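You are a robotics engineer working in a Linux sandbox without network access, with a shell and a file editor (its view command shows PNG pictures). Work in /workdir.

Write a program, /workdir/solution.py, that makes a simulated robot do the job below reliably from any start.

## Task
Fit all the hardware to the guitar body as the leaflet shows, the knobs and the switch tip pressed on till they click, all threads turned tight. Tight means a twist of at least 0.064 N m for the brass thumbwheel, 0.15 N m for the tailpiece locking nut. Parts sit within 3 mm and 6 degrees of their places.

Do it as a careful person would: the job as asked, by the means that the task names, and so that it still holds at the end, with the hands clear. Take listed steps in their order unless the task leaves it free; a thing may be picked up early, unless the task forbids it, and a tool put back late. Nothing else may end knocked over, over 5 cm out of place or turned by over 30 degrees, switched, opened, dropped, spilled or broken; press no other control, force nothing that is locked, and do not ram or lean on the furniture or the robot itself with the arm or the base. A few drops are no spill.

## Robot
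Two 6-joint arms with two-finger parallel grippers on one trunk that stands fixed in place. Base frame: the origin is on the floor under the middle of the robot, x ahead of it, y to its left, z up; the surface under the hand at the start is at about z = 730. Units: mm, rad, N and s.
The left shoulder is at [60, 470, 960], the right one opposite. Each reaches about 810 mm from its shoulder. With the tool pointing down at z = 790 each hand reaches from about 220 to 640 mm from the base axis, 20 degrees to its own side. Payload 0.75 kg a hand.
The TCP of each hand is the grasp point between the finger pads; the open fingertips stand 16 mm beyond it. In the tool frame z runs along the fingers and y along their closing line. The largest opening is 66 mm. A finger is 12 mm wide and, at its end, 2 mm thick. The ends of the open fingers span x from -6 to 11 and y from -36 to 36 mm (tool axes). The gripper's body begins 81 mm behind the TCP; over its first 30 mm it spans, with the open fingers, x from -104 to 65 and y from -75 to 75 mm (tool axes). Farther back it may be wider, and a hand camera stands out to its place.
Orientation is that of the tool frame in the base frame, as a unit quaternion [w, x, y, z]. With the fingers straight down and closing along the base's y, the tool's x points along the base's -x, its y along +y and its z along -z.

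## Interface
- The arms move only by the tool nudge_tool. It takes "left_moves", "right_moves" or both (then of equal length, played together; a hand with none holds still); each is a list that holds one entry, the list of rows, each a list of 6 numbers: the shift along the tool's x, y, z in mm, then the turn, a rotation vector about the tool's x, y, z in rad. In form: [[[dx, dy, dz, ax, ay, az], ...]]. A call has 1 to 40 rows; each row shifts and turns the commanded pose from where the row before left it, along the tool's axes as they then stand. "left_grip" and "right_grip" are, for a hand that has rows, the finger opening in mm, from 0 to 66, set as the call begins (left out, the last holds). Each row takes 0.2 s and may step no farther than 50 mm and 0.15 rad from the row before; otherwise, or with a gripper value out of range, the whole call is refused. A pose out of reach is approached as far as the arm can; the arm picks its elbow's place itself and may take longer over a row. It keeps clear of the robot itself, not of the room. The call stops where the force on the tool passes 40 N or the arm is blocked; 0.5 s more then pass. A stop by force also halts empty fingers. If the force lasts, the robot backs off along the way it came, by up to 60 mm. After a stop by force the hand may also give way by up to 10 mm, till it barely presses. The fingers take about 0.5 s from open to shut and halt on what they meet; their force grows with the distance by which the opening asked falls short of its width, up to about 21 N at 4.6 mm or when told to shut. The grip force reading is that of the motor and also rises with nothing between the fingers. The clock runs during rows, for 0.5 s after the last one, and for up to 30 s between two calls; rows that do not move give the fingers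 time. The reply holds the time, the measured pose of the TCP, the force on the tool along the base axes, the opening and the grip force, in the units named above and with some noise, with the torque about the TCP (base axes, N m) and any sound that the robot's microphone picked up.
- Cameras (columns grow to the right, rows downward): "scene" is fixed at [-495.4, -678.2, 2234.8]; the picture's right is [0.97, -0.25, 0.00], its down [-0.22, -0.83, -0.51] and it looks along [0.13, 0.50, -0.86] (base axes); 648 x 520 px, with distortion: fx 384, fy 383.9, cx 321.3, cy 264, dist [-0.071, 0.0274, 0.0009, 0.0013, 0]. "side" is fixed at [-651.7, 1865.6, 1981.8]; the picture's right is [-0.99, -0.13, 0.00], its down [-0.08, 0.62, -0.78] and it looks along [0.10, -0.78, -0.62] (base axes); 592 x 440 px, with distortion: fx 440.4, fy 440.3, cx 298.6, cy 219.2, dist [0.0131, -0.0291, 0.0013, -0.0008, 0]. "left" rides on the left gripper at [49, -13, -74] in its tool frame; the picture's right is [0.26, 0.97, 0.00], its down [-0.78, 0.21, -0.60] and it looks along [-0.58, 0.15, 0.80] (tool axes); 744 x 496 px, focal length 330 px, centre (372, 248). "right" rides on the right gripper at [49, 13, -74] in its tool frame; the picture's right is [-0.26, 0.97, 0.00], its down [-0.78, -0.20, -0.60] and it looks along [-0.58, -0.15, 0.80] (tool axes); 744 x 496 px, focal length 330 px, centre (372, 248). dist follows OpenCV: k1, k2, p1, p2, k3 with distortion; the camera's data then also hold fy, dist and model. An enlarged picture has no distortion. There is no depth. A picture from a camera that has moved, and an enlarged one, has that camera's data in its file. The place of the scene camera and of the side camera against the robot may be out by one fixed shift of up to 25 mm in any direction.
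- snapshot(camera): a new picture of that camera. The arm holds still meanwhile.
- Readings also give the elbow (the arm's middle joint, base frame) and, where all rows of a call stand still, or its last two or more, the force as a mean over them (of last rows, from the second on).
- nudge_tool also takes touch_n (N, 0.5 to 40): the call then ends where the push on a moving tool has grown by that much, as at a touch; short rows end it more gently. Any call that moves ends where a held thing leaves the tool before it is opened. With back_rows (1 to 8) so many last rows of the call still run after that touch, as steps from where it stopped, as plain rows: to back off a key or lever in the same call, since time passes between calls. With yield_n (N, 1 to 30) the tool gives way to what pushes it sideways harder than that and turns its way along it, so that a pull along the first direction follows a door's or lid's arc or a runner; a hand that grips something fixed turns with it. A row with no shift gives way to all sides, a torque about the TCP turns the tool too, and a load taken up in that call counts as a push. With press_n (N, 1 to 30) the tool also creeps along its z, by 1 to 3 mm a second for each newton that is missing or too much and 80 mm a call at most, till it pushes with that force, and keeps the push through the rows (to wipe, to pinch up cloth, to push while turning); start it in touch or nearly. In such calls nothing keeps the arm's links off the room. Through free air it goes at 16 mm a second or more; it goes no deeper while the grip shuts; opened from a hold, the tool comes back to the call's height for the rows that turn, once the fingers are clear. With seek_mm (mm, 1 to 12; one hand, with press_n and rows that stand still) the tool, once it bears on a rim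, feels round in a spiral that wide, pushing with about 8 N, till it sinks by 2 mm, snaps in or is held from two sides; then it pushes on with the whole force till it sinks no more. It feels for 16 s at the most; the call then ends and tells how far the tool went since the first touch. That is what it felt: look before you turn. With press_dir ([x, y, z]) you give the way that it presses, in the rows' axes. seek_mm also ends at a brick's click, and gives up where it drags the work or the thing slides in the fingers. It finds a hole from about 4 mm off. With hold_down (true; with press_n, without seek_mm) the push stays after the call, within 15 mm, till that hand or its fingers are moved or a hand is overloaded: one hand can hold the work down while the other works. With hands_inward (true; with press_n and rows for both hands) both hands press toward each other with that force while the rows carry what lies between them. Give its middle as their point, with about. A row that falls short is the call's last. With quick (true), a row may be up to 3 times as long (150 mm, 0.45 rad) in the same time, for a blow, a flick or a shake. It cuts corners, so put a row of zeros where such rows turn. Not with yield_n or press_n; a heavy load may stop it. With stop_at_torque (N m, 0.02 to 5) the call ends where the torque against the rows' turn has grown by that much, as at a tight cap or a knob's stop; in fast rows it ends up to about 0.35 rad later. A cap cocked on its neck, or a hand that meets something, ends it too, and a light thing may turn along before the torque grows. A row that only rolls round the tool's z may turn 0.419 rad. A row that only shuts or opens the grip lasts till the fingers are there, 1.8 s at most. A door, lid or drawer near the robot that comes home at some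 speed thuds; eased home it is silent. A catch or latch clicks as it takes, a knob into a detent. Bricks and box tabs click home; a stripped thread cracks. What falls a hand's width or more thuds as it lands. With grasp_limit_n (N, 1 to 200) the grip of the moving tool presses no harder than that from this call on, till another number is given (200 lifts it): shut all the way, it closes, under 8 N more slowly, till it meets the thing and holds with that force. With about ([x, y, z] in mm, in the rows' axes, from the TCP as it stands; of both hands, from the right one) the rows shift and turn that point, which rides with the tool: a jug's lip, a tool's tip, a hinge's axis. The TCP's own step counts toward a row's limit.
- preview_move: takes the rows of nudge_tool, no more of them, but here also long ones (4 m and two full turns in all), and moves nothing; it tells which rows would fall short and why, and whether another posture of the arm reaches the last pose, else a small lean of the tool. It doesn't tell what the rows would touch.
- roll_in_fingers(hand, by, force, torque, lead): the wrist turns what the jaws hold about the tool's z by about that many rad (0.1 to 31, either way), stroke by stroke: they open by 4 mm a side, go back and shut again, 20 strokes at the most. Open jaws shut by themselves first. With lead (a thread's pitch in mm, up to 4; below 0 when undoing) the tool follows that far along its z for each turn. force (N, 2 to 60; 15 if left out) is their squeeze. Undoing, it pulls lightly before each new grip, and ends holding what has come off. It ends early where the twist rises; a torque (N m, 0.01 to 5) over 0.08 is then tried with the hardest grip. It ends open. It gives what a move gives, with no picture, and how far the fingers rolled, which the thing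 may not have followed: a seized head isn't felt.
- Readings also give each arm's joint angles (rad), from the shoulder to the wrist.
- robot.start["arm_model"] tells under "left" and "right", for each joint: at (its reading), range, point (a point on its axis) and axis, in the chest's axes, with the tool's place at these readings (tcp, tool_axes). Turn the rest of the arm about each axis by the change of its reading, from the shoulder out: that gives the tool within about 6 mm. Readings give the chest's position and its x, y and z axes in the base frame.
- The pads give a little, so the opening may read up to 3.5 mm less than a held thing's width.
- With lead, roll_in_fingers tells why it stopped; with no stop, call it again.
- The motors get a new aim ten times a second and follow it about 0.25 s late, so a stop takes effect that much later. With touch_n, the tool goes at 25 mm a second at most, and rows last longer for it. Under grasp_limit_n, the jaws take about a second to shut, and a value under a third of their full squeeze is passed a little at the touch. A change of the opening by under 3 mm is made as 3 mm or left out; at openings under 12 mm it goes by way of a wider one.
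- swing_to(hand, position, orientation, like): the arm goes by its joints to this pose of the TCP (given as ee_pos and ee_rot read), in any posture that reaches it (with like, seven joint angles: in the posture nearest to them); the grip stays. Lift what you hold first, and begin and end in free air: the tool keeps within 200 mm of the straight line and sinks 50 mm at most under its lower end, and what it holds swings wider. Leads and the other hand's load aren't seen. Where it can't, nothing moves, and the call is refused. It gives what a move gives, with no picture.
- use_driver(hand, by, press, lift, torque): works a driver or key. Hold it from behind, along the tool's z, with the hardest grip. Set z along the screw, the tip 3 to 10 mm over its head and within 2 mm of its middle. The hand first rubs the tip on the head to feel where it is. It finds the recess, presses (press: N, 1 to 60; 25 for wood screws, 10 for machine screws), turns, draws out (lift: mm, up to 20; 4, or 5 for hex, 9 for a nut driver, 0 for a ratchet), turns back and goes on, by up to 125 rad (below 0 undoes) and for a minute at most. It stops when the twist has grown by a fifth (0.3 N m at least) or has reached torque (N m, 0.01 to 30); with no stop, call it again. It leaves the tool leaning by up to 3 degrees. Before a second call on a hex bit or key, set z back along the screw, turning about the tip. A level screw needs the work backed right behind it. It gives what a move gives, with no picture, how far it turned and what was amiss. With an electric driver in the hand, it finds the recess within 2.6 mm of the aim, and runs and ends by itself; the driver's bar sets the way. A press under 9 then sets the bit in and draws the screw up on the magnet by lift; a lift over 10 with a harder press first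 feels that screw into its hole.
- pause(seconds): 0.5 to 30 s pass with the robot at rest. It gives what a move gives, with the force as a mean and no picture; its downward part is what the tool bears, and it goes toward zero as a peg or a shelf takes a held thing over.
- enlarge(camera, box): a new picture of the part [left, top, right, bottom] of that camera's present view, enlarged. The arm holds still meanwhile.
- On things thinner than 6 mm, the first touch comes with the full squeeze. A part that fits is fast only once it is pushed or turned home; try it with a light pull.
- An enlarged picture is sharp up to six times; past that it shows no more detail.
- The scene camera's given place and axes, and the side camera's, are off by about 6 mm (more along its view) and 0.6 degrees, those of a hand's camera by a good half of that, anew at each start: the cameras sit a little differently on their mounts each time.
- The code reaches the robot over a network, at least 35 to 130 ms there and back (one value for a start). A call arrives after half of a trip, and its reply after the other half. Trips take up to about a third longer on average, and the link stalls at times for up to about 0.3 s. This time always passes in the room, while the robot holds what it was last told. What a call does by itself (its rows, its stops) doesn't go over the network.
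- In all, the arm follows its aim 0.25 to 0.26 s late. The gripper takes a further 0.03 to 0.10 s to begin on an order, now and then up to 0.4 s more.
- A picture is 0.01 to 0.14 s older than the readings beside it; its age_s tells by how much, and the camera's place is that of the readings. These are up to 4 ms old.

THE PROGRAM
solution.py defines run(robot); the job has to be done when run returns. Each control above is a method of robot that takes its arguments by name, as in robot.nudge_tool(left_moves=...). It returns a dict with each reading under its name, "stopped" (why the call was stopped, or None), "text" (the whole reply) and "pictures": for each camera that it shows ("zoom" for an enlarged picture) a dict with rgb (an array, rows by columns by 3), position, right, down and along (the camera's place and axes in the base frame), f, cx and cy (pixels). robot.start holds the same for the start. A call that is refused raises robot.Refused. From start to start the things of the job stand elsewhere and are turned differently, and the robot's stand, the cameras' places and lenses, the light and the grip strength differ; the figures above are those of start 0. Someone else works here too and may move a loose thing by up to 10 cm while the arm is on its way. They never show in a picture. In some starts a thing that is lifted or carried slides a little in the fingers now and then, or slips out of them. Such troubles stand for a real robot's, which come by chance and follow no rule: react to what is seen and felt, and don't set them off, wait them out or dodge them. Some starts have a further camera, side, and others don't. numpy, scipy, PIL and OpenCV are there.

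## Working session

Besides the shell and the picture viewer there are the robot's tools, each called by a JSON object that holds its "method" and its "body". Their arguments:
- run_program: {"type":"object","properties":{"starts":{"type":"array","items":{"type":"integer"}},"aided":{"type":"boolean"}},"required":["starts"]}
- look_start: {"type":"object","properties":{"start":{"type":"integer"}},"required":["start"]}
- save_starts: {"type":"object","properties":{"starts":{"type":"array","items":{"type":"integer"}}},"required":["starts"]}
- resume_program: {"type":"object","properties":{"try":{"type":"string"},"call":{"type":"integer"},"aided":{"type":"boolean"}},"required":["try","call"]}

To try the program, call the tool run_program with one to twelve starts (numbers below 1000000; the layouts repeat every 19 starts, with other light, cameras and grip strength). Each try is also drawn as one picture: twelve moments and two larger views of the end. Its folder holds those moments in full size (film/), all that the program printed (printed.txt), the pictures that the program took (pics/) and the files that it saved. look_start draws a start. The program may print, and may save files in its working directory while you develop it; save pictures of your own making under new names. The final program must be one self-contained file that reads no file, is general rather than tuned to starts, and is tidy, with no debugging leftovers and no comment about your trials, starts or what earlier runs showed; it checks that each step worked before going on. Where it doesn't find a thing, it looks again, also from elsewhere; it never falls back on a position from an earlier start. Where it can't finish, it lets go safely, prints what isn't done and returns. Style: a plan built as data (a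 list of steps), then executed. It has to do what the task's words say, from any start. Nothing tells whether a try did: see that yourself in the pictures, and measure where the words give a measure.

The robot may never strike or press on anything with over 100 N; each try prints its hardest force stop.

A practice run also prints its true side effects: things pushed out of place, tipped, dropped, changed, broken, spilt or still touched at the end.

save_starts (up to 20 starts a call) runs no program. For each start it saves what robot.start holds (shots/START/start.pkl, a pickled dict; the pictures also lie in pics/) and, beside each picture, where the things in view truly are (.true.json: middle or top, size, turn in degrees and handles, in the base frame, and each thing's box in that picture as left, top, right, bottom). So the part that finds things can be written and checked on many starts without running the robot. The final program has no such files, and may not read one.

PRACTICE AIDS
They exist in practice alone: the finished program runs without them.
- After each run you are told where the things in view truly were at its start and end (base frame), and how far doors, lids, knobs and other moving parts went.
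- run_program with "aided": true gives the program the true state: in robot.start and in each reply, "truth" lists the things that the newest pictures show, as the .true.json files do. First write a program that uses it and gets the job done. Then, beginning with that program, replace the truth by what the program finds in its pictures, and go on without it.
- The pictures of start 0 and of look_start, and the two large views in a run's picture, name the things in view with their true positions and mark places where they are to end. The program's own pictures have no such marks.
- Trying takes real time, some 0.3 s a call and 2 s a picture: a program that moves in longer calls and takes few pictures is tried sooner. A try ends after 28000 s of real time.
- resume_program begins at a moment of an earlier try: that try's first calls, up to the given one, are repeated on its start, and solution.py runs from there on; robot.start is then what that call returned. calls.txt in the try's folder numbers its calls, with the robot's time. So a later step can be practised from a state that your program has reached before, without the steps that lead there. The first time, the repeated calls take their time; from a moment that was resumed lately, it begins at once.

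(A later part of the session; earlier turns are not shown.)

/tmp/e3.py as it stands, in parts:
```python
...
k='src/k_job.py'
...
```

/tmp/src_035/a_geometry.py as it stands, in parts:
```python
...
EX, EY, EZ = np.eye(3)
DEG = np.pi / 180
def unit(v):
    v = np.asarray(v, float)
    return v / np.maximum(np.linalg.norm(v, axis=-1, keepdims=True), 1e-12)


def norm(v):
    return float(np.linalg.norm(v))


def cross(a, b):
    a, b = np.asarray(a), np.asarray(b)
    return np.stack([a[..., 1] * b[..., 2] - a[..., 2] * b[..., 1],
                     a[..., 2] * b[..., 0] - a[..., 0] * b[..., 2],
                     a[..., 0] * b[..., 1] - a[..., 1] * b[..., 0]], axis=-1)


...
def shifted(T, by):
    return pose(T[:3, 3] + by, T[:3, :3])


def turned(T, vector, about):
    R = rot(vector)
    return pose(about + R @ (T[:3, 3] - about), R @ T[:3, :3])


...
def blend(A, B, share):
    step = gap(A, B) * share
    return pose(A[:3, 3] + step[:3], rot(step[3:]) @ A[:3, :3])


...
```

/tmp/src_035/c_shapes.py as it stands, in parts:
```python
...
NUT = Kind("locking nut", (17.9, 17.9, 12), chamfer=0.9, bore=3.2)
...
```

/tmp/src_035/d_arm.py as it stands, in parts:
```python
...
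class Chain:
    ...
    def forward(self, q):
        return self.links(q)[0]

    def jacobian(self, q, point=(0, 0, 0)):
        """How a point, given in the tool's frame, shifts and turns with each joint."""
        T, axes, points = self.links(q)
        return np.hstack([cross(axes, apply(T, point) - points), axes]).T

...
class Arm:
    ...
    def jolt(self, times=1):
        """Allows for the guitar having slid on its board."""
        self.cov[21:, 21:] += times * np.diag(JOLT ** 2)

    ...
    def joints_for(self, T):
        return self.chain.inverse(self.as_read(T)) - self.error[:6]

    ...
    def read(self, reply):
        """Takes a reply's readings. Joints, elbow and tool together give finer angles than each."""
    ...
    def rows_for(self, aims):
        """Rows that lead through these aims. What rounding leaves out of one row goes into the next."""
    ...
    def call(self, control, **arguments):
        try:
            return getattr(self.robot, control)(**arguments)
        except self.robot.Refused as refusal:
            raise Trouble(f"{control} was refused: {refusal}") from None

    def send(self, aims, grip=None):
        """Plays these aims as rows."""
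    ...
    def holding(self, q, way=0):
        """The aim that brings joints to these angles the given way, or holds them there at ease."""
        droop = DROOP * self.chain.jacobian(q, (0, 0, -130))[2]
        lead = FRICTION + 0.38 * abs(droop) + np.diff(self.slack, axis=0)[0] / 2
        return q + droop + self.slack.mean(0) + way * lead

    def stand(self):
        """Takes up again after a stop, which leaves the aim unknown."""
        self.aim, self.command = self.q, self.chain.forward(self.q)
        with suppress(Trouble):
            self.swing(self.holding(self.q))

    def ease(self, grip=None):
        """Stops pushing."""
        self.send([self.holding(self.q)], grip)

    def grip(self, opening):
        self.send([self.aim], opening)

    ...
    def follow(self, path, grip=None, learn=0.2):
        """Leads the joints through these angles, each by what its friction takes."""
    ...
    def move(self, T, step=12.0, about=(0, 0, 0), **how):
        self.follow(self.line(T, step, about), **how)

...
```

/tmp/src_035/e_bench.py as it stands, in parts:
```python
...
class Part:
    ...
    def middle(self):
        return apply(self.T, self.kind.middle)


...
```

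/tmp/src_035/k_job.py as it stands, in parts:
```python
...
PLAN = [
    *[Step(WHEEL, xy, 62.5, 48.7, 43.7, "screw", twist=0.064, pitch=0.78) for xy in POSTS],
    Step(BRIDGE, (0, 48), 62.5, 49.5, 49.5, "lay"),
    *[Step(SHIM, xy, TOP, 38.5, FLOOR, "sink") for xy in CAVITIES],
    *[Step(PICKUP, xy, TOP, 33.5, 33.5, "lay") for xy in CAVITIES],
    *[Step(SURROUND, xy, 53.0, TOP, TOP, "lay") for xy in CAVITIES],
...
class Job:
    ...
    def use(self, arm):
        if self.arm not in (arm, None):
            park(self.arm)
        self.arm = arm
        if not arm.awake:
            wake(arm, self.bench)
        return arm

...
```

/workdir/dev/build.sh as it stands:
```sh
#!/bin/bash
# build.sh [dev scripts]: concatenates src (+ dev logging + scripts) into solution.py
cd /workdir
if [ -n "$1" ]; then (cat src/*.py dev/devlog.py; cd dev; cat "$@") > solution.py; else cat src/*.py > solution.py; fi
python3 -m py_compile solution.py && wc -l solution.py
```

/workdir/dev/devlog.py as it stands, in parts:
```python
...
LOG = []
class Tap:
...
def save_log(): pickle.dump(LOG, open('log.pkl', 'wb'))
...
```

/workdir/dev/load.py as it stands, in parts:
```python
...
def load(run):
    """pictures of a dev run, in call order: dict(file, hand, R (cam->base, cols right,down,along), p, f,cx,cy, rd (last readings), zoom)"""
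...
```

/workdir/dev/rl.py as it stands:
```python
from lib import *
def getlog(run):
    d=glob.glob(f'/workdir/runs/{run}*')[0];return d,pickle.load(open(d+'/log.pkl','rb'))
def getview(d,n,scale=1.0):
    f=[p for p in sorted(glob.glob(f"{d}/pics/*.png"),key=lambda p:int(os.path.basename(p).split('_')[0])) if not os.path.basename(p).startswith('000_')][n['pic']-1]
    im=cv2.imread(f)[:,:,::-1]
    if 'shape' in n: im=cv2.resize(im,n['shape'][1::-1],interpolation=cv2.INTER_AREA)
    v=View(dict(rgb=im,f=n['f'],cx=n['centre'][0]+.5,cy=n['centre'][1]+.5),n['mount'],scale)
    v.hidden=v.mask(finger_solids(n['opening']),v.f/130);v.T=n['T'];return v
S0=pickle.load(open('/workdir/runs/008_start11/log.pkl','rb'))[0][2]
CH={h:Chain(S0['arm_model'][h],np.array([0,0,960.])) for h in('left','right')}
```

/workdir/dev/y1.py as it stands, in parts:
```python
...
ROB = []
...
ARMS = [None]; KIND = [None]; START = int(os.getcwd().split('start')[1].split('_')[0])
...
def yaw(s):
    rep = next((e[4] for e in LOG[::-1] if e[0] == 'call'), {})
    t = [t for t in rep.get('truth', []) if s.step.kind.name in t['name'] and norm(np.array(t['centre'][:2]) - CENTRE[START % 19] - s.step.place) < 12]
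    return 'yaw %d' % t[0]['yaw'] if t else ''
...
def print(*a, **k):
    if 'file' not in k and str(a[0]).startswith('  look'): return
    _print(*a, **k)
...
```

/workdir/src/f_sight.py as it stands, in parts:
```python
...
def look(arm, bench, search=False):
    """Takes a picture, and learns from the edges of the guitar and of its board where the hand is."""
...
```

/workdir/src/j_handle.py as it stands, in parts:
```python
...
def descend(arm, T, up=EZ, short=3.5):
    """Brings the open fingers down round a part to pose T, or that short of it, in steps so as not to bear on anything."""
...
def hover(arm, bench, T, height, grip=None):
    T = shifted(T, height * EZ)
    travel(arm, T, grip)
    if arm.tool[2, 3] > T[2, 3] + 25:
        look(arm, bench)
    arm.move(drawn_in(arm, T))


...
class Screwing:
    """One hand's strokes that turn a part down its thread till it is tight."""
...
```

{"method": "run_program", "body": {"starts": [418,421,423,425,431,435], "aided": true}}

```text
start 418: the program ran to its end; ended at 1164 s after 698 calls; force stops 0; side effects: none; picture: runs/036_start418/film.png
truly, at the start (base frame, mm): maple pickup shim middle [339.0, -308.0, 743.0], turned -90.0 degrees; nickel pickup middle [440.0, -308.0, 749.0], turned -90.0 degrees; pickup surround middle [550.0, -308.0, 750.0], turned -90.0 degrees; maple pickup shim middle [329.0, -369.0, 743.0], turned -70.0 degrees; nickel pickup middle [458.0, -469.0, 740.0], turned -104.0 degrees; pickup surround middle [550.0, -384.0, 750.0], turned -90.0 degrees; six-saddle bridge middle [532.0, 240.0, 752.0], turned 0.0 degrees; tailpiece bar middle [578.0, 240.0, 754.0], turned 0.0 degrees; brass thumbwheel middle [482.0, 290.0, 749.0], turned 90.0 degrees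; tailpiece locking nut middle [430.0, 278.0, 745.0], turned 90.0 degrees; brass thumbwheel middle [482.0, 238.0, 749.0], turned 90.0 degrees; tailpiece locking nut middle [430.0, 226.0, 745.0], turned 90.0 degrees; white volume knob middle [315.0, 327.0, 743.0], turned -38.0 degrees; white volume knob middle [424.0, 183.0, 746.0], turned 122.0 degrees; black tone knob middle [365.0, 243.0, 746.0], turned 148.0 degrees; black tone knob middle [283.0, 210.0, 746.0], turned -105.0 degrees
truly, at the end (base frame, mm): maple pickup shim middle [339.0, -308.0, 743.0], turned -90.0 degrees; nickel pickup middle [440.0, -308.0, 749.0], turned -90.0 degrees; pickup surround middle [550.0, -308.0, 750.0], turned -90.0 degrees; maple pickup shim middle [329.0, -369.0, 743.0], turned -70.0 degrees; nickel pickup middle [458.0, -469.0, 740.0], turned -104.0 degrees; pickup surround middle [550.0, -384.0, 750.0], turned -90.0 degrees; six-saddle bridge middle [532.0, 240.0, 752.0], turned 0.0 degrees; tailpiece bar middle [448.0, 53.0, 792.0], turned 90.0 degrees; brass thumbwheel middle [482.0, 290.0, 749.0], turned 90.0 degrees; tailpiece locking nut middle [489.0, 54.0, 802.0], turned 110.0 degrees; brass thumbwheel middle [482.0, 238.0, 749.0], turned 90.0 degrees; white volume knob middle [315.0, 328.0, 742.0], turned -40.0 degrees; white volume knob middle [424.0, 183.0, 746.0], turned 122.0 degrees; black tone knob middle [365.0, 243.0, 746.0], turned 148.0 degrees; black tone knob middle [283.0, 210.0, 746.0], turned -105.0 degrees; switch tip middle [406.0, 316.0, 744.0], turned -28.0 degrees
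ended 
rss 210 calls 698 pics 91 t 1163.5 real 1938 cpu 71

start 421: the program ran to its end; ended at 1165 s after 720 calls; force stops 0; side effects: none; picture: runs/036_start421/film.png
truly, at the start (base frame, mm): maple pickup shim middle [419.0, -261.0, 743.0], turned 122.0 degrees; nickel pickup middle [540.0, -258.0, 749.0], turned -90.0 degrees; pickup surround middle [650.0, -258.0, 750.0], turned -90.0 degrees; maple pickup shim middle [428.0, -351.0, 743.0], turned -32.0 degrees; nickel pickup middle [540.0, -334.0, 749.0], turned -90.0 degrees; pickup surround middle [650.0, -334.0, 750.0], turned -90.0 degrees; six-saddle bridge middle [632.0, 290.0, 752.0], turned 0.0 degrees; tailpiece bar middle [678.0, 290.0, 754.0], turned 0.0 degrees; brass thumbwheel middle [582.0, 340.0, 749.0], turned 90.0 degrees; tailpiece locking nut middle [530.0, 328.0, 745.0], turned 90.0 degrees; brass thumbwheel middle [582.0, 288.0, 749.0], turned 90.0 degrees; tailpiece locking nut middle [530.0, 276.0, 745.0], turned 90.0 degrees; white volume knob middle [369.0, 193.0, 742.0], turned -102.0 degrees; white volume knob middle [420.0, 255.0, 746.0], turned -18.0 degrees; black tone knob middle [472.0, 234.0, 746.0], turned 132.0 degrees; black tone knob middle [487.0, 388.0, 737.0], turned 178.0 degrees
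truly, at the end (base frame, mm): maple pickup shim middle [419.0, -261.0, 743.0], turned 122.0 degrees; nickel pickup middle [540.0, -258.0, 749.0], turned -90.0 degrees; pickup surround middle [650.0, -258.0, 750.0], turned -90.0 degrees; maple pickup shim middle [428.0, -351.0, 743.0], turned -32.0 degrees; nickel pickup middle [540.0, -334.0, 749.0], turned -90.0 degrees; pickup surround middle [650.0, -334.0, 750.0], turned -90.0 degrees; six-saddle bridge middle [632.0, 290.0, 752.0], turned 0.0 degrees; tailpiece bar middle [548.0, 103.0, 792.0], turned 90.0 degrees; brass thumbwheel middle [582.0, 340.0, 749.0], turned 90.0 degrees; tailpiece locking nut middle [588.0, 103.0, 802.0], turned 16.0 degrees; brass thumbwheel middle [582.0, 288.0, 749.0], turned 90.0 degrees; white volume knob middle [369.0, 193.0, 741.0], turned -103.0 degrees; white volume knob middle [420.0, 255.0, 746.0], turned -18.0 degrees; black tone knob middle [472.0, 234.0, 746.0], turned 132.0 degrees; black tone knob middle [487.0, 388.0, 737.0], turned 178.0 degrees; switch tip middle [610.0, 397.0, 735.0], turned 149.0 degrees
truly, parts that move: mailer left front ear turns from 90 (shut) to 0 (open) degrees: -0 at the start, -0 to -0 on the way, -0 at the end; mailer front wall turns from 90 (shut) to 0 (open) degrees: 0 at the start, 0 to 0 on the way, 0 at the end; mailer right front ear turns from 90 (shut) to 0 (open) degrees: -0 at the start, -0 to -0 on the way, -0 at the end; mailer right outer wall turns from 90 (shut) to 0 (open) degrees: -0 at the start, -0 to -0 on the way, -0 at the end; mailer left outer wall turns from 90 (shut) to 0 (open) degrees: -0 at the start, -0 to -0 on the way, -0 at the end
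ended 
rss 211 calls 720 pics 82 t 1164.5 real 1846 cpu 54

start 423: the program ran to its end; ended at 1151 s after 662 calls; force stops 0; side effects: none; picture: runs/036_start423/film.png
truly, at the start (base frame, mm): maple pickup shim middle [389.0, -308.0, 743.0], turned -90.0 degrees; nickel pickup middle [490.0, -308.0, 749.0], turned -90.0 degrees; pickup surround middle [600.0, -308.0, 750.0], turned -90.0 degrees; maple pickup shim middle [339.0, -414.0, 743.0], turned 78.0 degrees; nickel pickup middle [628.0, -453.0, 740.0], turned -93.0 degrees; pickup surround middle [600.0, -384.0, 750.0], turned -90.0 degrees; six-saddle bridge middle [582.0, 240.0, 752.0], turned 0.0 degrees; tailpiece bar middle [628.0, 240.0, 754.0], turned 0.0 degrees; brass thumbwheel middle [532.0, 290.0, 749.0], turned 90.0 degrees; tailpiece locking nut middle [484.0, 335.0, 739.0], turned -1.0 degrees; brass thumbwheel middle [532.0, 238.0, 749.0], turned 90.0 degrees; tailpiece locking nut middle [480.0, 226.0, 745.0], turned 90.0 degrees; white volume knob middle [331.0, 310.0, 746.0], turned -176.0 degrees; white volume knob middle [403.0, 286.0, 746.0], turned 119.0 degrees; black tone knob middle [414.0, 336.0, 737.0], turned -79.0 degrees; black tone knob middle [334.0, 218.0, 746.0], turned 56.0 degrees
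truly, at the end (base frame, mm): maple pickup shim middle [389.0, -308.0, 743.0], turned -90.0 degrees; nickel pickup middle [490.0, -308.0, 749.0], turned -90.0 degrees; pickup surround middle [600.0, -308.0, 750.0], turned -90.0 degrees; maple pickup shim middle [339.0, -414.0, 743.0], turned 78.0 degrees; nickel pickup middle [628.0, -453.0, 740.0], turned -93.0 degrees; pickup surround middle [600.0, -384.0, 750.0], turned -90.0 degrees; six-saddle bridge middle [582.0, 240.0, 752.0], turned 0.0 degrees; tailpiece bar middle [498.0, 53.0, 792.0], turned 90.0 degrees; brass thumbwheel middle [532.0, 290.0, 749.0], turned 90.0 degrees; tailpiece locking nut middle [539.0, 54.0, 802.0], turned -155.0 degrees; brass thumbwheel middle [532.0, 238.0, 749.0], turned 90.0 degrees; white volume knob middle [331.0, 310.0, 746.0], turned -176.0 degrees; white volume knob middle [403.0, 286.0, 746.0], turned 119.0 degrees; black tone knob middle [414.0, 336.0, 737.0], turned -79.0 degrees; black tone knob middle [334.0, 218.0, 746.0], turned 56.0 degrees; sunburst guitar body middle [498.0, -49.0, 771.0], turned -90.0 degrees
truly, parts that move: mailer left front ear turns from 90 (shut) to 0 (open) degrees: -0 at the start, -0 to -0 on the way, -0 at the end; mailer front wall turns from 90 (shut) to 0 (open) degrees: 0 at the start, 0 to 0 on the way, 0 at the end
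ended 
rss 201 calls 662 pics 84 t 1150.8 real 1761 cpu 47

start 425: the program ran to its end; ended at 1038 s after 617 calls; force stops 0; side effects: none; picture: runs/036_start425/film.png
truly, at the start (base frame, mm): maple pickup shim middle [451.0, -140.0, 743.0], turned 79.0 degrees; nickel pickup middle [460.0, -302.0, 740.0], turned -82.0 degrees; pickup surround middle [550.0, -158.0, 750.0], turned -90.0 degrees; maple pickup shim middle [339.0, -188.0, 743.0], turned 170.0 degrees; nickel pickup middle [440.0, -234.0, 749.0], turned -90.0 degrees; pickup surround middle [550.0, -234.0, 750.0], turned -90.0 degrees; six-saddle bridge middle [532.0, 390.0, 752.0], turned 0.0 degrees; tailpiece bar middle [578.0, 390.0, 754.0], turned 0.0 degrees; brass thumbwheel middle [482.0, 440.0, 749.0], turned 90.0 degrees; tailpiece locking nut middle [440.0, 486.0, 739.0], turned 2.0 degrees; brass thumbwheel middle [482.0, 388.0, 749.0], turned 90.0 degrees; tailpiece locking nut middle [430.0, 405.0, 745.0], turned 69.0 degrees; white volume knob middle [371.0, 336.0, 746.0], turned -138.0 degrees; white volume knob middle [285.0, 399.0, 746.0], turned 143.0 degrees; black tone knob middle [270.0, 154.0, 742.0], turned -17.0 degrees; black tone knob middle [317.0, 329.0, 746.0], turned 69.0 degrees
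truly, at the end (base frame, mm): maple pickup shim middle [451.0, -140.0, 743.0], turned 79.0 degrees; nickel pickup middle [460.0, -302.0, 740.0], turned -82.0 degrees; pickup surround middle [550.0, -158.0, 750.0], turned -90.0 degrees; maple pickup shim middle [339.0, -188.0, 743.0], turned 170.0 degrees; nickel pickup middle [440.0, -234.0, 749.0], turned -90.0 degrees; pickup surround middle [550.0, -234.0, 750.0], turned -90.0 degrees; six-saddle bridge middle [532.0, 390.0, 752.0], turned 0.0 degrees; tailpiece bar middle [447.0, 202.0, 792.0], turned -90.0 degrees; tailpiece locking nut middle [488.0, 202.0, 802.0], turned 159.0 degrees; white volume knob middle [371.0, 336.0, 746.0], turned -138.0 degrees; white volume knob middle [285.0, 399.0, 746.0], turned 143.0 degrees; black tone knob middle [269.0, 154.0, 742.0], turned -17.0 degrees; black tone knob middle [317.0, 329.0, 746.0], turned 69.0 degrees; switch tip middle [327.0, 427.0, 744.0], turned -49.0 degrees; sunburst guitar body middle [448.0, 100.0, 771.0], turned -90.0 degrees; teal job board middle [444.0, 100.0, 740.0], turned -90.0 degrees
ended 
rss 217 calls 617 pics 88 t 1037.9 real 1758 cpu 50

start 431: the program ran to its end; ended at 1019 s after 608 calls; force stops 0; side effects: none; picture: runs/036_start431/film.png
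truly, at the start (base frame, mm): maple pickup shim middle [389.0, -158.0, 743.0], turned -90.0 degrees; nickel pickup middle [490.0, -158.0, 749.0], turned -90.0 degrees; pickup surround middle [600.0, -158.0, 750.0], turned -90.0 degrees; maple pickup shim middle [341.0, -241.0, 743.0], turned 149.0 degrees; nickel pickup middle [487.0, -277.0, 747.0], turned 83.0 degrees; pickup surround middle [600.0, -234.0, 750.0], turned -90.0 degrees; six-saddle bridge middle [582.0, 390.0, 752.0], turned 0.0 degrees; tailpiece bar middle [628.0, 390.0, 754.0], turned 0.0 degrees; brass thumbwheel middle [532.0, 440.0, 749.0], turned 90.0 degrees; tailpiece locking nut middle [480.0, 428.0, 745.0], turned 90.0 degrees; brass thumbwheel middle [532.0, 388.0, 749.0], turned 90.0 degrees; tailpiece locking nut middle [480.0, 464.0, 745.0], turned -137.0 degrees; white volume knob middle [376.0, 357.0, 746.0], turned -47.0 degrees; white volume knob middle [311.0, 394.0, 737.0], turned 24.0 degrees; black tone knob middle [312.0, 289.0, 737.0], turned 37.0 degrees; black tone knob middle [371.0, 435.0, 746.0], turned -112.0 degrees
truly, at the end (base frame, mm): maple pickup shim middle [389.0, -158.0, 743.0], turned -90.0 degrees; nickel pickup middle [490.0, -158.0, 749.0], turned -90.0 degrees; pickup surround middle [600.0, -158.0, 750.0], turned -90.0 degrees; maple pickup shim middle [341.0, -241.0, 743.0], turned 149.0 degrees; nickel pickup middle [487.0, -281.0, 746.0], turned 88.0 degrees; pickup surround middle [600.0, -234.0, 750.0], turned -90.0 degrees; six-saddle bridge middle [582.0, 390.0, 752.0], turned 0.0 degrees; tailpiece bar middle [499.0, 202.0, 792.0], turned -90.0 degrees; tailpiece locking nut middle [539.0, 202.0, 802.0], turned -134.0 degrees; white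 volume knob middle [376.0, 357.0, 746.0], turned -47.0 degrees; white volume knob middle [311.0, 394.0, 737.0], turned 24.0 degrees; black tone knob middle [312.0, 289.0, 737.0], turned 37.0 degrees; black tone knob middle [371.0, 435.0, 746.0], turned -112.0 degrees; switch tip middle [428.0, 400.0, 744.0], turned -113.0 degrees; sunburst guitar body middle [498.0, 100.0, 771.0], turned -90.0 degrees; teal job board middle [494.0, 100.0, 740.0], turned -90.0 degrees
ended 
rss 220 calls 608 pics 84 t 1019.3 real 1656 cpu 55

start 435: the program ran to its end; ended at 1159 s after 661 calls; force stops 0; side effects: none; picture: runs/036_start435/film.png
truly, at the start (base frame, mm): maple pickup shim middle [439.0, -158.0, 743.0], turned -90.0 degrees; nickel pickup middle [540.0, -158.0, 749.0], turned -90.0 degrees; pickup surround middle [650.0, -158.0, 750.0], turned -90.0 degrees; maple pickup shim middle [392.0, -286.0, 740.0], turned -52.0 degrees; nickel pickup middle [562.0, -304.0, 740.0], turned 66.0 degrees; pickup surround middle [650.0, -234.0, 750.0], turned -90.0 degrees; six-saddle bridge middle [632.0, 390.0, 752.0], turned 0.0 degrees; tailpiece bar middle [678.0, 390.0, 754.0], turned 0.0 degrees; brass thumbwheel middle [582.0, 440.0, 749.0], turned 90.0 degrees; tailpiece locking nut middle [530.0, 428.0, 745.0], turned 90.0 degrees; brass thumbwheel middle [582.0, 388.0, 749.0], turned 90.0 degrees; tailpiece locking nut middle [546.0, 367.0, 745.0], turned 175.0 degrees; white volume knob middle [476.0, 365.0, 746.0], turned -14.0 degrees; white volume knob middle [365.0, 330.0, 737.0], turned -77.0 degrees; black tone knob middle [423.0, 351.0, 746.0], turned 156.0 degrees; black tone knob middle [370.0, 422.0, 742.0], turned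 176.0 degrees
truly, at the end (base frame, mm): maple pickup shim middle [439.0, -158.0, 743.0], turned -90.0 degrees; nickel pickup middle [540.0, -158.0, 749.0], turned -90.0 degrees; pickup surround middle [650.0, -158.0, 750.0], turned -90.0 degrees; maple pickup shim middle [392.0, -287.0, 740.0], turned -52.0 degrees; nickel pickup middle [562.0, -304.0, 740.0], turned 66.0 degrees; pickup surround middle [650.0, -234.0, 750.0], turned -90.0 degrees; six-saddle bridge middle [632.0, 390.0, 752.0], turned 0.0 degrees; tailpiece bar middle [547.0, 203.0, 792.0], turned 90.0 degrees; tailpiece locking nut middle [588.0, 203.0, 802.0], turned 85.0 degrees; tailpiece locking nut middle [506.0, 203.0, 802.0], turned -57.0 degrees; white volume knob middle [476.0, 365.0, 746.0], turned -14.0 degrees; white volume knob middle [365.0, 330.0, 737.0], turned -77.0 degrees; black tone knob middle [423.0, 351.0, 746.0], turned 156.0 degrees; black tone knob middle [370.0, 422.0, 742.0], turned 176.0 degrees; sunburst guitar body middle [548.0, 101.0, 771.0], turned -90.0 degrees; teal job board middle [544.0, 100.0, 740.0], turned -90.0 degrees
truly, parts that move: mailer left inner wall turns from 90 (shut) to 0 (open) degrees: -0 at the start, -0 to -0 on the way, -0 at the end; mailer front wall turns from 90 (shut) to 0 (open) degrees: 0 at the start, 0 to 0 on the way, 0 at the end; mailer left front ear turns from 90 (shut) to 0 (open) degrees: -0 at the start, -0 to -0 on the way, -0 at the end
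ended 
rss 238 calls 661 pics 95 t 1159.4 real 1885 cpu 100
```

```bash
cd /workdir/runs; for d in 036_*; do echo "== $d"; grep "^\[" $d/detail.txt | awk '/RECOVER/{print} /STROKE/{printf "%s t%s %s| ", $4,$6,$8} /wring/{s=$0; sub(/.*wring /,"",s); sub(/ pad.*yaw/," y",s); gsub(/, /,",",s); printf "%s ", s} /screwed/{print $4} /XP thr/{s=$0; sub(/.*XP thr /,"",s); sub(/stopped.*/,"STOP",s); sub(/None/,"-",s); sub(/turned /,"",s); sub(/ gf [0-9.]*/,"",s); printf "   <%s>", s} /XP fine/{s=$0; sub(/.*XP /,"",s); print "\n   " s} /XP air/{s=$0; sub(/.*XP /,"",s); print "   " s}'; grep -m1 -o "gf [0-9.]*" $d/detail.txt; done | cut -c1-330
```

```text
== 036_start418
left t-5 315.0| [1,0,-2,-2,1,0] y 22 [-1,1,1,1,5,1] y -65 [-3,2,3,2,9,14] y -151 [18,14] y -164 [10,15] y -165 [14,14] y -166 [8,14,7] y -174 [5,19,8] y -174 [3,17,9] y -174 True
   <0.12 62 tw 0.23 lag 4 yaw -175 ->   <0.15 61 tw 0.23 lag 10 yaw -175 ->   <0.19 61 tw 0.23 lag 11 yaw -175 ->   <0.24 61 tw 0.25 lag 6 yaw -175 ->   <0.3 62 tw 0.24 lag 4 yaw -176 ->
   fine 17/11 18/4 18/7 12/3 8/1 6/-2 12/0 19/7 18/4 12/3 15/3 19/5 9/3 4/-3 20/1 25/7 yaw -177
   air -3/-1 0/-1 0/-1 -4/-2 -1/3 -4/0 0/-3 1/-3
left t15 150.0| [-6,0,-5,0,-3,-1] y 166 [0,5,15,16] y 115 [-1,21,2] y 115 [3,21,5] y 114 [6,24,7] y 114 [9,19,3] y 114 True
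   <0.12 3 tw -0.27 lag 1073 yaw 114 STOP>   <0.15 25 tw -0.15 lag 678 yaw 113 STOP>   <0.19 64 tw 0.16 lag 9 yaw 113 ->   <0.24 63 tw 0.19 lag 11 yaw 112 ->   <0.3 63 tw 0.19 lag 12 yaw 112 ->
   fine 10/6 21/11 13/15 11/9 4/12 7/15 15/11 24/11 19/8 19/10 10/12 5/1 4/4 11/10 15/7 17/14 yaw 110
   air -4/12 -2/5 0/9 -1/9 -3/7 -2/7 -4/10 -2/12
gf 30.1
== 036_start421
left t5 187.5| [0,2,0,0,1,10] y 158 [1,7,13,20] y 105 [4,19,5] y 104 [6,23,11] y 104 [3,19,9] y 103 [11,25] y 103 True
   <0.12 27 tw -0.28 lag 586 yaw 103 STOP>   <0.15 30 tw -0.24 lag 543 yaw 102 STOP>   <0.19 60 tw 0.23 lag 13 yaw 102 ->   <0.24 60 tw 0.24 lag 17 yaw 101 ->   <0.3 61 tw 0.26 lag 7 yaw 101 ->
   fine 23/11 19/8 17/8 12/10 7/7 4/9 13/8 19/13 21/13 19/5 18/4 8/6 7/9 11/3 16/6 19/11 yaw 100
   air 0/-2 4/0 2/1 1/0 1/4 1/6 1/3 -3/0
left t35 105.0| [-3,-10,-10,0,20,0] y 21 [26,0] y 21 [23,9] y 21 [26,4] y 20 [21,4] y 20 [21,0] y 20 [15,0] y 19 [18,-3] y 19 True
   <0.12 94 tw -0.02 lag 12 yaw 19 ->   <0.15 95 tw -0.05 lag 4 yaw 18 ->   <0.19 95 tw -0.09 lag -1 yaw 18 ->   <0.24 93 tw -0.07 lag 8 yaw 18 ->   <0.3 94 tw -0.10 lag 6 yaw 17 ->
   fine 1/4 6/3 9/5 10/8 22/19 22/12 18/18 8/20 14/24 4/6 -7/-1 -4/10 7/6 3/8 6/4 0/7 yaw 16
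   air 4/9 0/3 -4/20 1/19 2/14 -4/11 -6/6 -3/17
gf 33.3
== 036_start423
left t0 322.5| [-2,2,0,4,4,1] y 119 [0,3,7,13,25] y 58 [19,7] y 57 [21,5] y 56 [20,10] y 56 [16,11] y 55 True
   <0.12 16 tw -0.22 lag 772 yaw 55 STOP>   <0.15 18 tw -0.21 lag 745 yaw 55 STOP>   <0.19 60 tw 0.14 lag 5 yaw 54 ->   <0.24 60 tw 0.12 lag 5 yaw 54 ->   <0.3 60 tw 0.11 lag 5 yaw 53 ->
   fine 6/11 0/6 4/5 17/15 23/13 20/12 15/9 21/9 7/5 5/3 5/5 14/9 24/11 25/16 23/10 14/6 yaw 52
   air 0/2 -2/5 3/2 3/8 1/5 7/9 0/0 4/4
left t30 112.5| [1,-5,-6,-3,-10,13] y -132 [16,16] y -146 [12,2] y -151 [20,5] y -152 [16,5] y -152 [16,3] y -152 [13,14] y -153 True
   <0.12 80 tw -0.00 lag 4 yaw -153 ->   <0.15 80 tw -0.03 lag 2 yaw -153 ->   <0.19 80 tw -0.02 lag 6 yaw -154 ->   <0.24 81 tw -0.03 lag 4 yaw -154 ->   <0.3 81 tw -0.07 lag 1 yaw -154 ->
   fine 9/7 17/14 12/9 14/11 18/10 8/11 -4/3 -1/3 8/8 5/11 18/3 10/-2 11/3 8/0 -2/-6 0/6 yaw -155
   air -2/1 0/0 0/4 -5/9 -1/0 0/-1 -6/1 -5/8
gf 32.7
== 036_start425
left t-10 322.5| [5,5,18,6] y 98 [13,2] y 97 [14,4] y 97 [16,4] y 96 [19,1] y 96 [16,2] y 96 [16,15] y 96 [11,4] y 95 [18,4] y 95 True
   <0.12 66 tw 0.02 lag -7 yaw 95 ->   <0.15 65 tw 0.16 lag 2 yaw 94 ->   <0.19 65 tw 0.12 lag 6 yaw 94 ->   <0.24 64 tw 0.15 lag 3 yaw 94 ->   <0.3 65 tw 0.13 lag 3 yaw 93 ->
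   fine 5/-2 -1/-8 5/-8 16/3 16/0 18/-5 11/-1 5/-4 11/0 -4/-1 13/0 11/-4 26/5 17/-1 20/2 6/2 yaw 92
   air -2/-9 -6/-2 -4/-2 -6/-5 -2/-6 1/-4 5/-6 5/-1
left t0 307.5| [2,2,0,5,5,1] y 19 [2,-4,5,5,4,1] y -72 [7,4,2,3,1,7] y -162 [13,17] y 170 [8,8,11,9] y 166 [5,18,7] y 166 [22,0] y 161 [16,1] y 161 [17,2] y 161 True
   <0.12 7 tw -0.25 lag 931 yaw 161 STOP>   <0.15 60 tw 0.12 lag 10 yaw 161 ->   <0.19 60 tw 0.10 lag 9 yaw 161 ->   <0.24 60 tw 0.07 lag 9 yaw 160 ->   <0.3 60 tw 0.13 lag 7 yaw 160 ->
   fine 7/9 19/13 16/12 16/13 19/12 19/14 6/7 -3/6 12/3 12/10 24/8 26/8 12/10 17/13 7/8 10/9 yaw 159
   air -6/0 4/7 0/-1 4/6 0/3 2/1 5/5 -2/2
gf 28.0
== 036_start431
left t-5 315.0| [-3,-4,4,4,0,4] y -126 [3,4,7,3,3,4] y 144 [0,13,14] y 110 [17,13] y 105 [16,18] y 104 [11,6] y 103 [16,8] y 103 [15,9] y 103 [20,12] y 103 True
   <0.12 7 tw -0.26 lag 986 yaw 102 STOP>   <0.15 63 tw 0.12 lag 3 yaw 102 ->   <0.19 62 tw 0.12 lag 7 yaw 102 ->   <0.24 63 tw 0.07 lag 4 yaw 101 ->   <0.3 62 tw 0.15 lag 7 yaw 101 ->
   fine 11/16 20/12 21/14 22/16 19/6 17/9 11/15 7/12 17/13 26/19 15/9 30/15 17/18 20/14 14/16 11/8 yaw 99
   air 0/6 0/1 0/9 -3/-1 -2/10 0/9 -2/1 3/4
left t0 315.0| [-1,-1,1,4,3,-2] y -69 [6,4,13,29] y -122 [10,28] y -122 [10,16] y -123 [10,21] y -124 [18,20] y -124 True
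   <0.12 33 tw -0.29 lag 479 yaw -125 STOP>   <0.15 60 tw 0.10 lag 7 yaw -133 ->   <0.19 11 tw -0.24 lag 870 yaw -133 STOP>   <0.24 60 tw 0.15 lag 7 yaw -133 ->   <0.3 60 tw 0.15 lag 6 yaw -133 ->
   fine 7/10 19/11 23/14 24/7 19/8 20/8 8/7 12/5 12/13 17/12 24/11 24/13 24/12 15/6 14/7 9/11 yaw -134
   air 1/4 4/7 2/8 1/3 4/7 1/8 0/4 3/2
gf 33.4
== 036_start435
left t-5 315.0| [-1,-2,-4,-8,0,4] y 56 [-4,-3,3,-5,3,11] y -35 [21,14] y -51 [11,7] y -52 [9,13,14] y -53 [11,9] y -53 [11,14] y -53 [9,7,10,15] y -54 [11,15] y -54 True
   <0.12 23 tw -0.25 lag 691 yaw -54 STOP>   <0.15 25 tw -0.29 lag 673 yaw -54 STOP>   <0.19 62 tw 0.09 lag 8 yaw -55 ->   <0.24 62 tw 0.21 lag 13 yaw -55 ->   <0.3 62 tw 0.15 lag 7 yaw -56 ->
   fine 18/6 14/8 12/4 7/2 13/6 25/9 20/4 18/5 20/10 7/2 5/1 7/-1 10/5 24/5 24/7 19/7 yaw -57
   air -1/1 0/0 -1/-2 -2/0 0/2 -3/0 -1/0 0/0
left t15 157.5| [-5,-1,1,-3,0,0] y 113 [9,18,18] y 89 [25,9] y 88 [27,8] y 88 [23,5] y 88 [23,10] y 87 True
   <0.12 13 tw -0.24 lag 863 yaw 87 STOP>   <0.15 14 tw -0.23 lag 843 yaw 87 STOP>   <0.19 62 tw 0.10 lag 10 yaw 87 ->   <0.24 63 tw 0.02 lag 6 yaw 87 ->   <0.3 62 tw 0.09 lag 9 yaw 86 ->
   fine 11/2 4/3 12/5 19/14 23/11 23/15 19/5 15/9 9/13 9/6 8/9 17/4 25/11 20/11 12/12 8/5 yaw 85
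   air 0/5 0/4 3/9 -1/4 2/3 1/7 1/3 -4/5
gf 32.8
```

```bash
cd /workdir; ls runs/036_start425/state*; grep STEP runs/036_start425/detail.txt; sed -n 1,12p runs/036_start425/calls.txt | cut -c1-150; cat > dev/x21.py <<'EOF'
CAP = 3000
def load_state(path, robot):
    class U(pickle.Unpickler):
        def persistent_load(s, i): return robot if i[0] == 'robot' else globals()[i[1]]
    return U(open(path, 'rb')).load()
def tyaw(s):
    y = yaw(s); return int(y[4:]) if y else None
class Rig:
    def __init__(r, job, k=10):
        step = PLAN[k]; part = min((p for p in job.bench.parts if p.kind is NUT), key=lambda p: norm(p.middle[:2] - step.place))
        r.s = s = Screwing(job.arms, job.bench, step, part); job.use(s.arm); s.z = step.seat; r.arm = s.arm
        hover(r.arm, s.bench, s.at(0), 14, grip=s.wide); look(r.arm, s.bench); r.n = 0
        r.c = np.r_[step.place, step.seat + 9]
    def at(r, n, up=0, pry=0):
        s = r.s; k = int(np.floor(n)); T = blend(s.poses[k], s.poses[min(k + 1, len(s.poses) - 1)], n - k)
        return shifted(turned(T, pry * DEG * unit(cross(T[:3, 1], EZ)), r.c), up * EZ)
    def go(r, poses, **k): r.arm.follow(r.arm.joints_for(poses), learn=0, **k)
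    def hold(r, n, up=0):
        r.arm.ease(grip=r.s.wide)
        r.go([r.at(r.n, u) for u in (2, 6, 10, 14)] + [r.at(k, 14) for k in np.linspace(r.n, n, int(abs(n - r.n)) + 2)])
        look(r.arm, r.s.bench); descend(r.arm, r.at(n, up)); r.arm.grip(0); r.n, r.up = n, up
        for a in ARMS: a.jolt()
    def sweep(r, n, step=1, pry=0):
        r.go([r.at(k, r.up, pry) for k in np.linspace(r.n, n, int(np.ceil(abs(n - r.n) / step)) + 1)[1:]]); r.n = n
    def tw(r, n=3):
        v = [r.arm.twist]
        for _ in range(n - 1): r.arm.send([r.arm.aim]); v.append(r.arm.twist)
        return np.mean(v)
    def gf(r): return LOG[-1][4].get(r.arm.side + '_gripper_force') if LOG[-1][0] == 'call' else LOG[-2][4].get(r.arm.side + '_gripper_force')
    def st(r, n=3): t = r.tw(n); return '%s:%d/%.1f' % (tyaw(r.s), 100 * t, r.arm.opening)
def run(robot):
    ROB.append(Tap(robot))
    try:
        job = load_state(STATE, ROB[0]); ARMS[0] = job.arm; experiment(Rig(job))
    except BaseException: traceback.print_exc(limit=-4, file=__import__('sys').stdout)
    save_log()
EOF
cat > dev/x22.py <<'EOF'
STATE = '/workdir/runs/036_start425/stateNNN.pkl'
def experiment(r):
    print('poses', len(r.s.poses), 'yaw', tyaw(r.s))
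    r.hold(16); o = []
    for n in np.arange(15, 3, -1): r.sweep(n); o.append(r.st(2))
    print('loosen', *o)
    r.hold(0); o = []
    for n in np.arange(0.75, 19, 0.75): r.sweep(n); o.append(r.st())
    print('ramp', *o)
    for pry in (4, 8, -8):
        r.hold(0); o = [r.st(1)]; r.go([r.at(0, 0, pry / 2), r.at(0, 0, pry)]); o.append(r.st(1))
        for n in np.arange(0.75, 9.1, 0.75): r.sweep(n, pry=pry); o.append(r.st(2))
        r.go([r.at(r.n, 0, 0)]); print('pry', pry, *o)
EOF
```

```text
runs/036_start425/state114.pkl
runs/036_start425/state2.pkl
runs/036_start425/state356.pkl
[2 4s] STEP tailpiece at (0, 102)
[114 210s] STEP locking nut at (-41, 102)
[356 615s] STEP locking nut at (41, 102)
1 1.3 s swing_to
2 3.8 s swing_to
3 5.8 s swing_to
4 5.9 s snapshot
5 7.2 s swing_to
6 10.8 s nudge_tool
7 10.9 s snapshot
8 11.8 s swing_to
9 15.4 s nudge_tool
10 15.5 s snapshot
11 16.3 s swing_to
12 19.3 s nudge_tool
```

```bash
cd /workdir; sed -i 's/stateNNN/state356/' dev/x22.py; dev/build.sh y1.py x21.py x22.py
```

```text
2448 solution.py
```

{"method": "resume_program", "body": {"try": "036_start425", "call": 356, "aided": true}}

```text
start 425: the program ran to its end; ended at 827 s after 216 calls; force stops 0; side effects: body lock is still touched; picture: runs/037_start425/film.png
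truly, at the start (base frame, mm): maple pickup shim middle [451.0, -140.0, 743.0], turned 79.0 degrees; nickel pickup middle [460.0, -302.0, 740.0], turned -82.0 degrees; pickup surround middle [550.0, -158.0, 750.0], turned -90.0 degrees; maple pickup shim middle [339.0, -188.0, 743.0], turned 170.0 degrees; nickel pickup middle [440.0, -234.0, 749.0], turned -90.0 degrees; pickup surround middle [550.0, -234.0, 750.0], turned -90.0 degrees; six-saddle bridge middle [532.0, 390.0, 752.0], turned 0.0 degrees; tailpiece bar middle [578.0, 390.0, 754.0], turned 0.0 degrees; brass thumbwheel middle [482.0, 440.0, 749.0], turned 90.0 degrees; tailpiece locking nut middle [440.0, 486.0, 739.0], turned 2.0 degrees; brass thumbwheel middle [482.0, 388.0, 749.0], turned 90.0 degrees; tailpiece locking nut middle [430.0, 405.0, 745.0], turned 69.0 degrees; white volume knob middle [371.0, 336.0, 746.0], turned -138.0 degrees; white volume knob middle [285.0, 399.0, 746.0], turned 143.0 degrees; black tone knob middle [270.0, 154.0, 742.0], turned -17.0 degrees; black tone knob middle [317.0, 329.0, 746.0], turned 69.0 degrees
truly, at the end (base frame, mm): maple pickup shim middle [451.0, -140.0, 743.0], turned 79.0 degrees; nickel pickup middle [460.0, -302.0, 740.0], turned -82.0 degrees; pickup surround middle [550.0, -158.0, 750.0], turned -90.0 degrees; maple pickup shim middle [339.0, -188.0, 743.0], turned 170.0 degrees; nickel pickup middle [440.0, -234.0, 749.0], turned -90.0 degrees; pickup surround middle [550.0, -234.0, 750.0], turned -90.0 degrees; six-saddle bridge middle [532.0, 390.0, 752.0], turned 0.0 degrees; tailpiece bar middle [448.0, 202.0, 792.0], turned -90.0 degrees; tailpiece locking nut middle [407.0, 202.0, 802.0], turned 90.0 degrees; white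 volume knob middle [371.0, 336.0, 746.0], turned -138.0 degrees; white volume knob middle [285.0, 399.0, 746.0], turned 143.0 degrees; black tone knob middle [270.0, 154.0, 742.0], turned -17.0 degrees; black tone knob middle [317.0, 329.0, 746.0], turned 69.0 degrees; switch tip middle [327.0, 427.0, 744.0], turned -49.0 degrees; sunburst guitar body middle [448.0, 100.0, 771.0], turned -90.0 degrees; teal job board middle [444.0, 100.0, 740.0], turned -90.0 degrees
poses 44 yaw 92
loosen 92:-27/16.9 93:-27/16.7 93:-40/16.7 93:-38/16.9 93:-28/16.9 93:-27/16.7 94:-40/16.7 94:-37/16.9 94:-28/16.9 94:-13/16.7 94:-22/16.7 95:-28/16.9
ramp 95:-5/16.7 95:7/16.7 94:17/16.7 94:7/16.9 94:6/17.1 94:-3/16.9 94:9/16.7 94:19/16.7 94:13/16.9 94:18/16.9 94:0/16.9 94:5/16.7 93:10/16.7 93:20/16.7 93:18/16.9 93:15/16.9 93:2/16.7 93:10/16.7 93:19/16.7 92:18/16.9 92:15/16.9 92:9/16.9 92:7/16.7 92:17/16.7 92:18/16.7
pry 4 92:0/17.1 92:-14/17.1 92:0/16.9 92:-4/16.7 92:10/16.7 92:13/16.9 91:14/17.1 91:4/17.1 91:0/16.7 91:17/16.7 91:16/16.9 91:10/17.1 91:11/17.1 91:10/16.9
pry 8 91:4/17.1 91:-4/17.3 91:-1/17.1 91:10/16.9 91:12/16.9 91:23/16.9 91:16/17.1 91:12/17.1 91:7/16.9 91:13/16.7 91:21/16.9 90:19/16.9 90:12/17.1 90:9/16.9
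pry -8 90:-14/17.1 90:4/17.5 90:3/17.3 90:2/17.1 90:11/17.1 90:13/17.1 90:10/17.3 90:6/17.3 90:1/17.1 90:16/16.9 90:14/16.9 90:12/17.3 90:6/17.3 90:3/17.1
```

```bash
cd /workdir/dev; export PYTHONPATH=$PYTHONPATH:.; cat > fr.py <<'EOF'
from rl import *
import sys
for run in sys.argv[1:]:
    d,L=getlog(run); rows=[]; rep=None; held=False
    for e in L:
        if e[0]=='call': rep=e[4]
        if e[0]=='follow':
            n=e[1]; s=n['side']; ch=CH[s]; q=n['q']
            if rep[s+'_gripper_width']<60 or ch.forward(q)[2,3]<840: continue
            J=ch.jacobian(q); J[:3]/=1000
            tau=J.T@np.r_[rep[s+'_contact_force'],rep[s+'_wrist_torque']]
            P=np.vstack([n['q0'],n['path']]); way=P[-1]-P[max(-4,-len(P))]
            mono=np.all(np.sign(np.diff(P[-4:],axis=0))==np.sign(way),axis=0)&(abs(way)>0.01)
            lever=-ch.jacobian(q,(0,0,-130))[2]
            rows.append(np.r_[tau,np.sign(way)*mono,lever,(n['aim']-q)*1000,s=='left'])
    R=np.array(rows); R=R[R[:,-1]==1]; print(run,len(R))
    for j in range(6):
        m=R[:,6+j]!=0; w=R[m,6+j]; lv=R[m,12+j]; t=R[m,j]
        A=np.c_[np.ones(m.sum()),lv/100,w,w*abs(lv)/100]
        c,*_=np.linalg.lstsq(A,t,rcond=None); c2,*_=np.linalg.lstsq(A,R[m,18+j],rcond=None)
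        print(' j',j,m.sum(),'lever %.0f..%.0f'%(lv.min(),lv.max()),'tau',c.round(3),'res %.3f'%np.std(t-A@c),'lag',c2.round(1))
EOF
python3 fr.py 035_start1037 035_start1043 035_start1029
```

```text
035_start1037 133
 j 0 60 lever 0..0 tau [ 0.07  0.   -0.09  0.  ] res 0.728 lag [0.1 0.  5.4 0. ]
 j 1 58 lever 216..583 tau [-0.88  0.32 -0.15  0.02] res 0.589 lag [-0.1 -4.2 -2.   3.2]
 j 2 69 lever 194..318 tau [-0.47  0.23 -0.47 -0.77] res 0.696 lag [ 4.  -5.1 -1.8  3.5]
 j 3 54 lever -51..26 tau [ 0.05  0.11  0.03 -0.2 ] res 0.249 lag [-0.3 -6.   1.4  3.2]
 j 4 69 lever -48..24 tau [ 0.41  2.38  0.92 -0.25] res 1.570 lag [ 0.8 -2.7  1.4  4.5]
 j 5 126 lever -0..0 tau [ 0.   -0.   -0.09  0.  ] res 0.038 lag [-0.4  0.   5.9 -0. ]
035_start1043 39
 j 0 27 lever -0..-0 tau [ 0.07  0.   -0.51  0.  ] res 0.710 lag [-0.8  0.   5.   0. ]
 j 1 32 lever 249..616 tau [-6.11  1.37 -3.09  0.4 ] res 0.786 lag [ 5.3 -5.6  2.3  2.4]
 j 2 31 lever 204..332 tau [-5.18  1.86  1.82 -1.5 ] res 0.675 lag [-8.4 -0.   6.9  0.7]
 j 3 22 lever -45..42 tau [-0.09  0.13  0.04 -0.17] res 0.254 lag [ 1.  -7.9  2.7  6.4]
 j 4 29 lever -32..22 tau [-0.43  2.95  1.1  -4.41] res 1.186 lag [ -1.6 -13.5   1.7   0.2]
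 j 5 35 lever -0..0 tau [ 0.01  0.   -0.09  0.  ] res 0.033 lag [-0.7 -0.   4.4 -0. ]
035_start1029 30
 j 0 20 lever 0..0 tau [-0.04  0.   -0.45  0.  ] res 0.790 lag [-0.2  0.   5.6  0. ]
 j 1 22 lever 247..604 tau [-9.54  1.9  -6.59  1.09] res 0.944 lag [21.  -8.4 15.6 -0.6]
 j 2 21 lever 217..315 tau [-5.63  1.91  0.73 -1.06] res 1.044 lag [-20.3   4.8   8.6  -1.1]
 j 3 19 lever -42..56 tau [ 0.02 -0.26  0.15 -1.08] res 0.243 lag [ 0.1 -5.6  1.9  9.3]
 j 4 21 lever -33..28 tau [-0.69  1.76  0.35 -0.28] res 1.544 lag [ -0.8 -15.1   2.6 -23.2]
 j 5 26 lever -0..0 tau [-0.01 -0.   -0.12 -0.  ] res 0.048 lag [0.2 0.  5.  0. ]
```

```bash
cd /workdir; cat > dev/x22.py <<'EOF'
STATE = '/workdir/runs/036_start425/state356.pkl'
def experiment(r):
    arm = r.arm
    for thr in (0.10, 0.13, 0.16, 0.19, 0.22):
        arm.ease(grip=r.s.wide)
        r.go([r.at(r.n, u) for u in (2, 6, 10, 14)] + [r.at(k, 14) for k in np.linspace(r.n, 0, int(abs(r.n)) + 2)])
        look(arm, r.s.bench); descend(arm, r.at(0)); r.up = 0
        path = arm.joints_for([r.at(k) for k in np.arange(1, 41) * 0.25]); way = np.sign(path[-1] - path[0]) * (np.arange(6) == 5)
        aims = [arm.holding(q, way) for q in path]; q0 = arm.q[5]
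        rep = arm.read(arm.call('nudge_tool', left_moves=[arm.rows_for(aims)[:40]], left_grip=0.0, stop_at_torque=thr)); arm.aim = aims[-1]
        print('thr', thr, 'turned %.0f' % np.degrees(arm.q[5] - q0), 'tw %.2f' % arm.twist, tyaw(r.s), rep['stopped'])
        if rep['stopped']: arm.stand()
        r.n = float(np.clip(abs(np.degrees(arm.q[5] - q0)) / 7.5, 0, 12))
    for tq in (0.15, 0.22):
        r.hold(10)
        rep = arm.read(arm.call('roll_in_fingers', hand='left', by=1.5, force=60, torque=tq, lead=0.9))
        print('ROLL', tq, tyaw(r.s), [l for l in rep['text'].split('\n') if not l.startswith(('left_', 'right_', 'chest', 't:'))], {k: v for k, v in rep.items() if not k.startswith(('left_', 'right_', 'chest', 'text', 'truth', 'pictures'))})
        arm.stand(); arm.move(shifted(arm.tool, 16 * EZ)); arm.move(r.at(10, 16)); r.n = 10
        r.go([r.at(10, 14)]); 
        def hold(n, up=0): look(arm, r.s.bench); descend(arm, r.at(n, up)); arm.grip(0)
        r.hold = hold; arm.grip(r.s.wide)
EOF
dev/build.sh y1.py x21.py x22.py
```

```text
2456 solution.py
```

{"method": "resume_program", "body": {"try": "036_start425", "call": 356, "aided": true}}

```text
start 425: the program ran to its end; ended at 789 s after 58 calls; force stops 0; side effects: none; picture: runs/038_start425/film.png
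truly, at the start (base frame, mm): maple pickup shim middle [451.0, -140.0, 743.0], turned 79.0 degrees; nickel pickup middle [460.0, -302.0, 740.0], turned -82.0 degrees; pickup surround middle [550.0, -158.0, 750.0], turned -90.0 degrees; maple pickup shim middle [339.0, -188.0, 743.0], turned 170.0 degrees; nickel pickup middle [440.0, -234.0, 749.0], turned -90.0 degrees; pickup surround middle [550.0, -234.0, 750.0], turned -90.0 degrees; six-saddle bridge middle [532.0, 390.0, 752.0], turned 0.0 degrees; tailpiece bar middle [578.0, 390.0, 754.0], turned 0.0 degrees; brass thumbwheel middle [482.0, 440.0, 749.0], turned 90.0 degrees; tailpiece locking nut middle [440.0, 486.0, 739.0], turned 2.0 degrees; brass thumbwheel middle [482.0, 388.0, 749.0], turned 90.0 degrees; tailpiece locking nut middle [430.0, 405.0, 745.0], turned 69.0 degrees; white volume knob middle [371.0, 336.0, 746.0], turned -138.0 degrees; white volume knob middle [285.0, 399.0, 746.0], turned 143.0 degrees; black tone knob middle [270.0, 154.0, 742.0], turned -17.0 degrees; black tone knob middle [317.0, 329.0, 746.0], turned 69.0 degrees
truly, at the end (base frame, mm): maple pickup shim middle [451.0, -140.0, 743.0], turned 79.0 degrees; nickel pickup middle [460.0, -302.0, 740.0], turned -82.0 degrees; pickup surround middle [550.0, -158.0, 750.0], turned -90.0 degrees; maple pickup shim middle [339.0, -188.0, 743.0], turned 170.0 degrees; nickel pickup middle [440.0, -234.0, 749.0], turned -90.0 degrees; pickup surround middle [550.0, -234.0, 750.0], turned -90.0 degrees; six-saddle bridge middle [532.0, 390.0, 752.0], turned 0.0 degrees; tailpiece bar middle [447.0, 202.0, 792.0], turned -90.0 degrees; brass thumbwheel middle [482.0, 440.0, 749.0], turned 90.0 degrees; brass thumbwheel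 middle [482.0, 388.0, 749.0], turned 90.0 degrees; tailpiece locking nut middle [407.0, 202.0, 802.0], turned 87.0 degrees; white volume knob middle [371.0, 336.0, 746.0], turned -138.0 degrees; white volume knob middle [285.0, 399.0, 746.0], turned 143.0 degrees; black tone knob middle [270.0, 154.0, 742.0], turned -17.0 degrees; black tone knob middle [317.0, 329.0, 746.0], turned 69.0 degrees; sunburst guitar body middle [448.0, 100.0, 771.0], turned -90.0 degrees
thr 0.1 turned 79 tw 0.21 91 None
thr 0.13 turned 79 tw 0.18 90 None
thr 0.16 turned 80 tw 0.17 89 None
thr 0.19 turned 80 tw 0.14 89 None
thr 0.22 turned 79 tw 0.13 88 None
ROLL 0.15 88 ['fingers rolled: 0.332', 'strokes: 2', 'stopped: the twist at the wrist rose to the torque asked for'] {'stopped': 'the twist at the wrist rose to the torque asked for', 't': 758.9, 'fingers rolled': 0.332, 'strokes': 2}
ROLL 0.22 87 ['fingers rolled: 0.332', 'strokes: 2', 'stopped: the twist at the wrist rose to the torque asked for'] {'stopped': 'the twist at the wrist rose to the torque asked for', 't': 782.6, 'fingers rolled': 0.332, 'strokes': 2}
```

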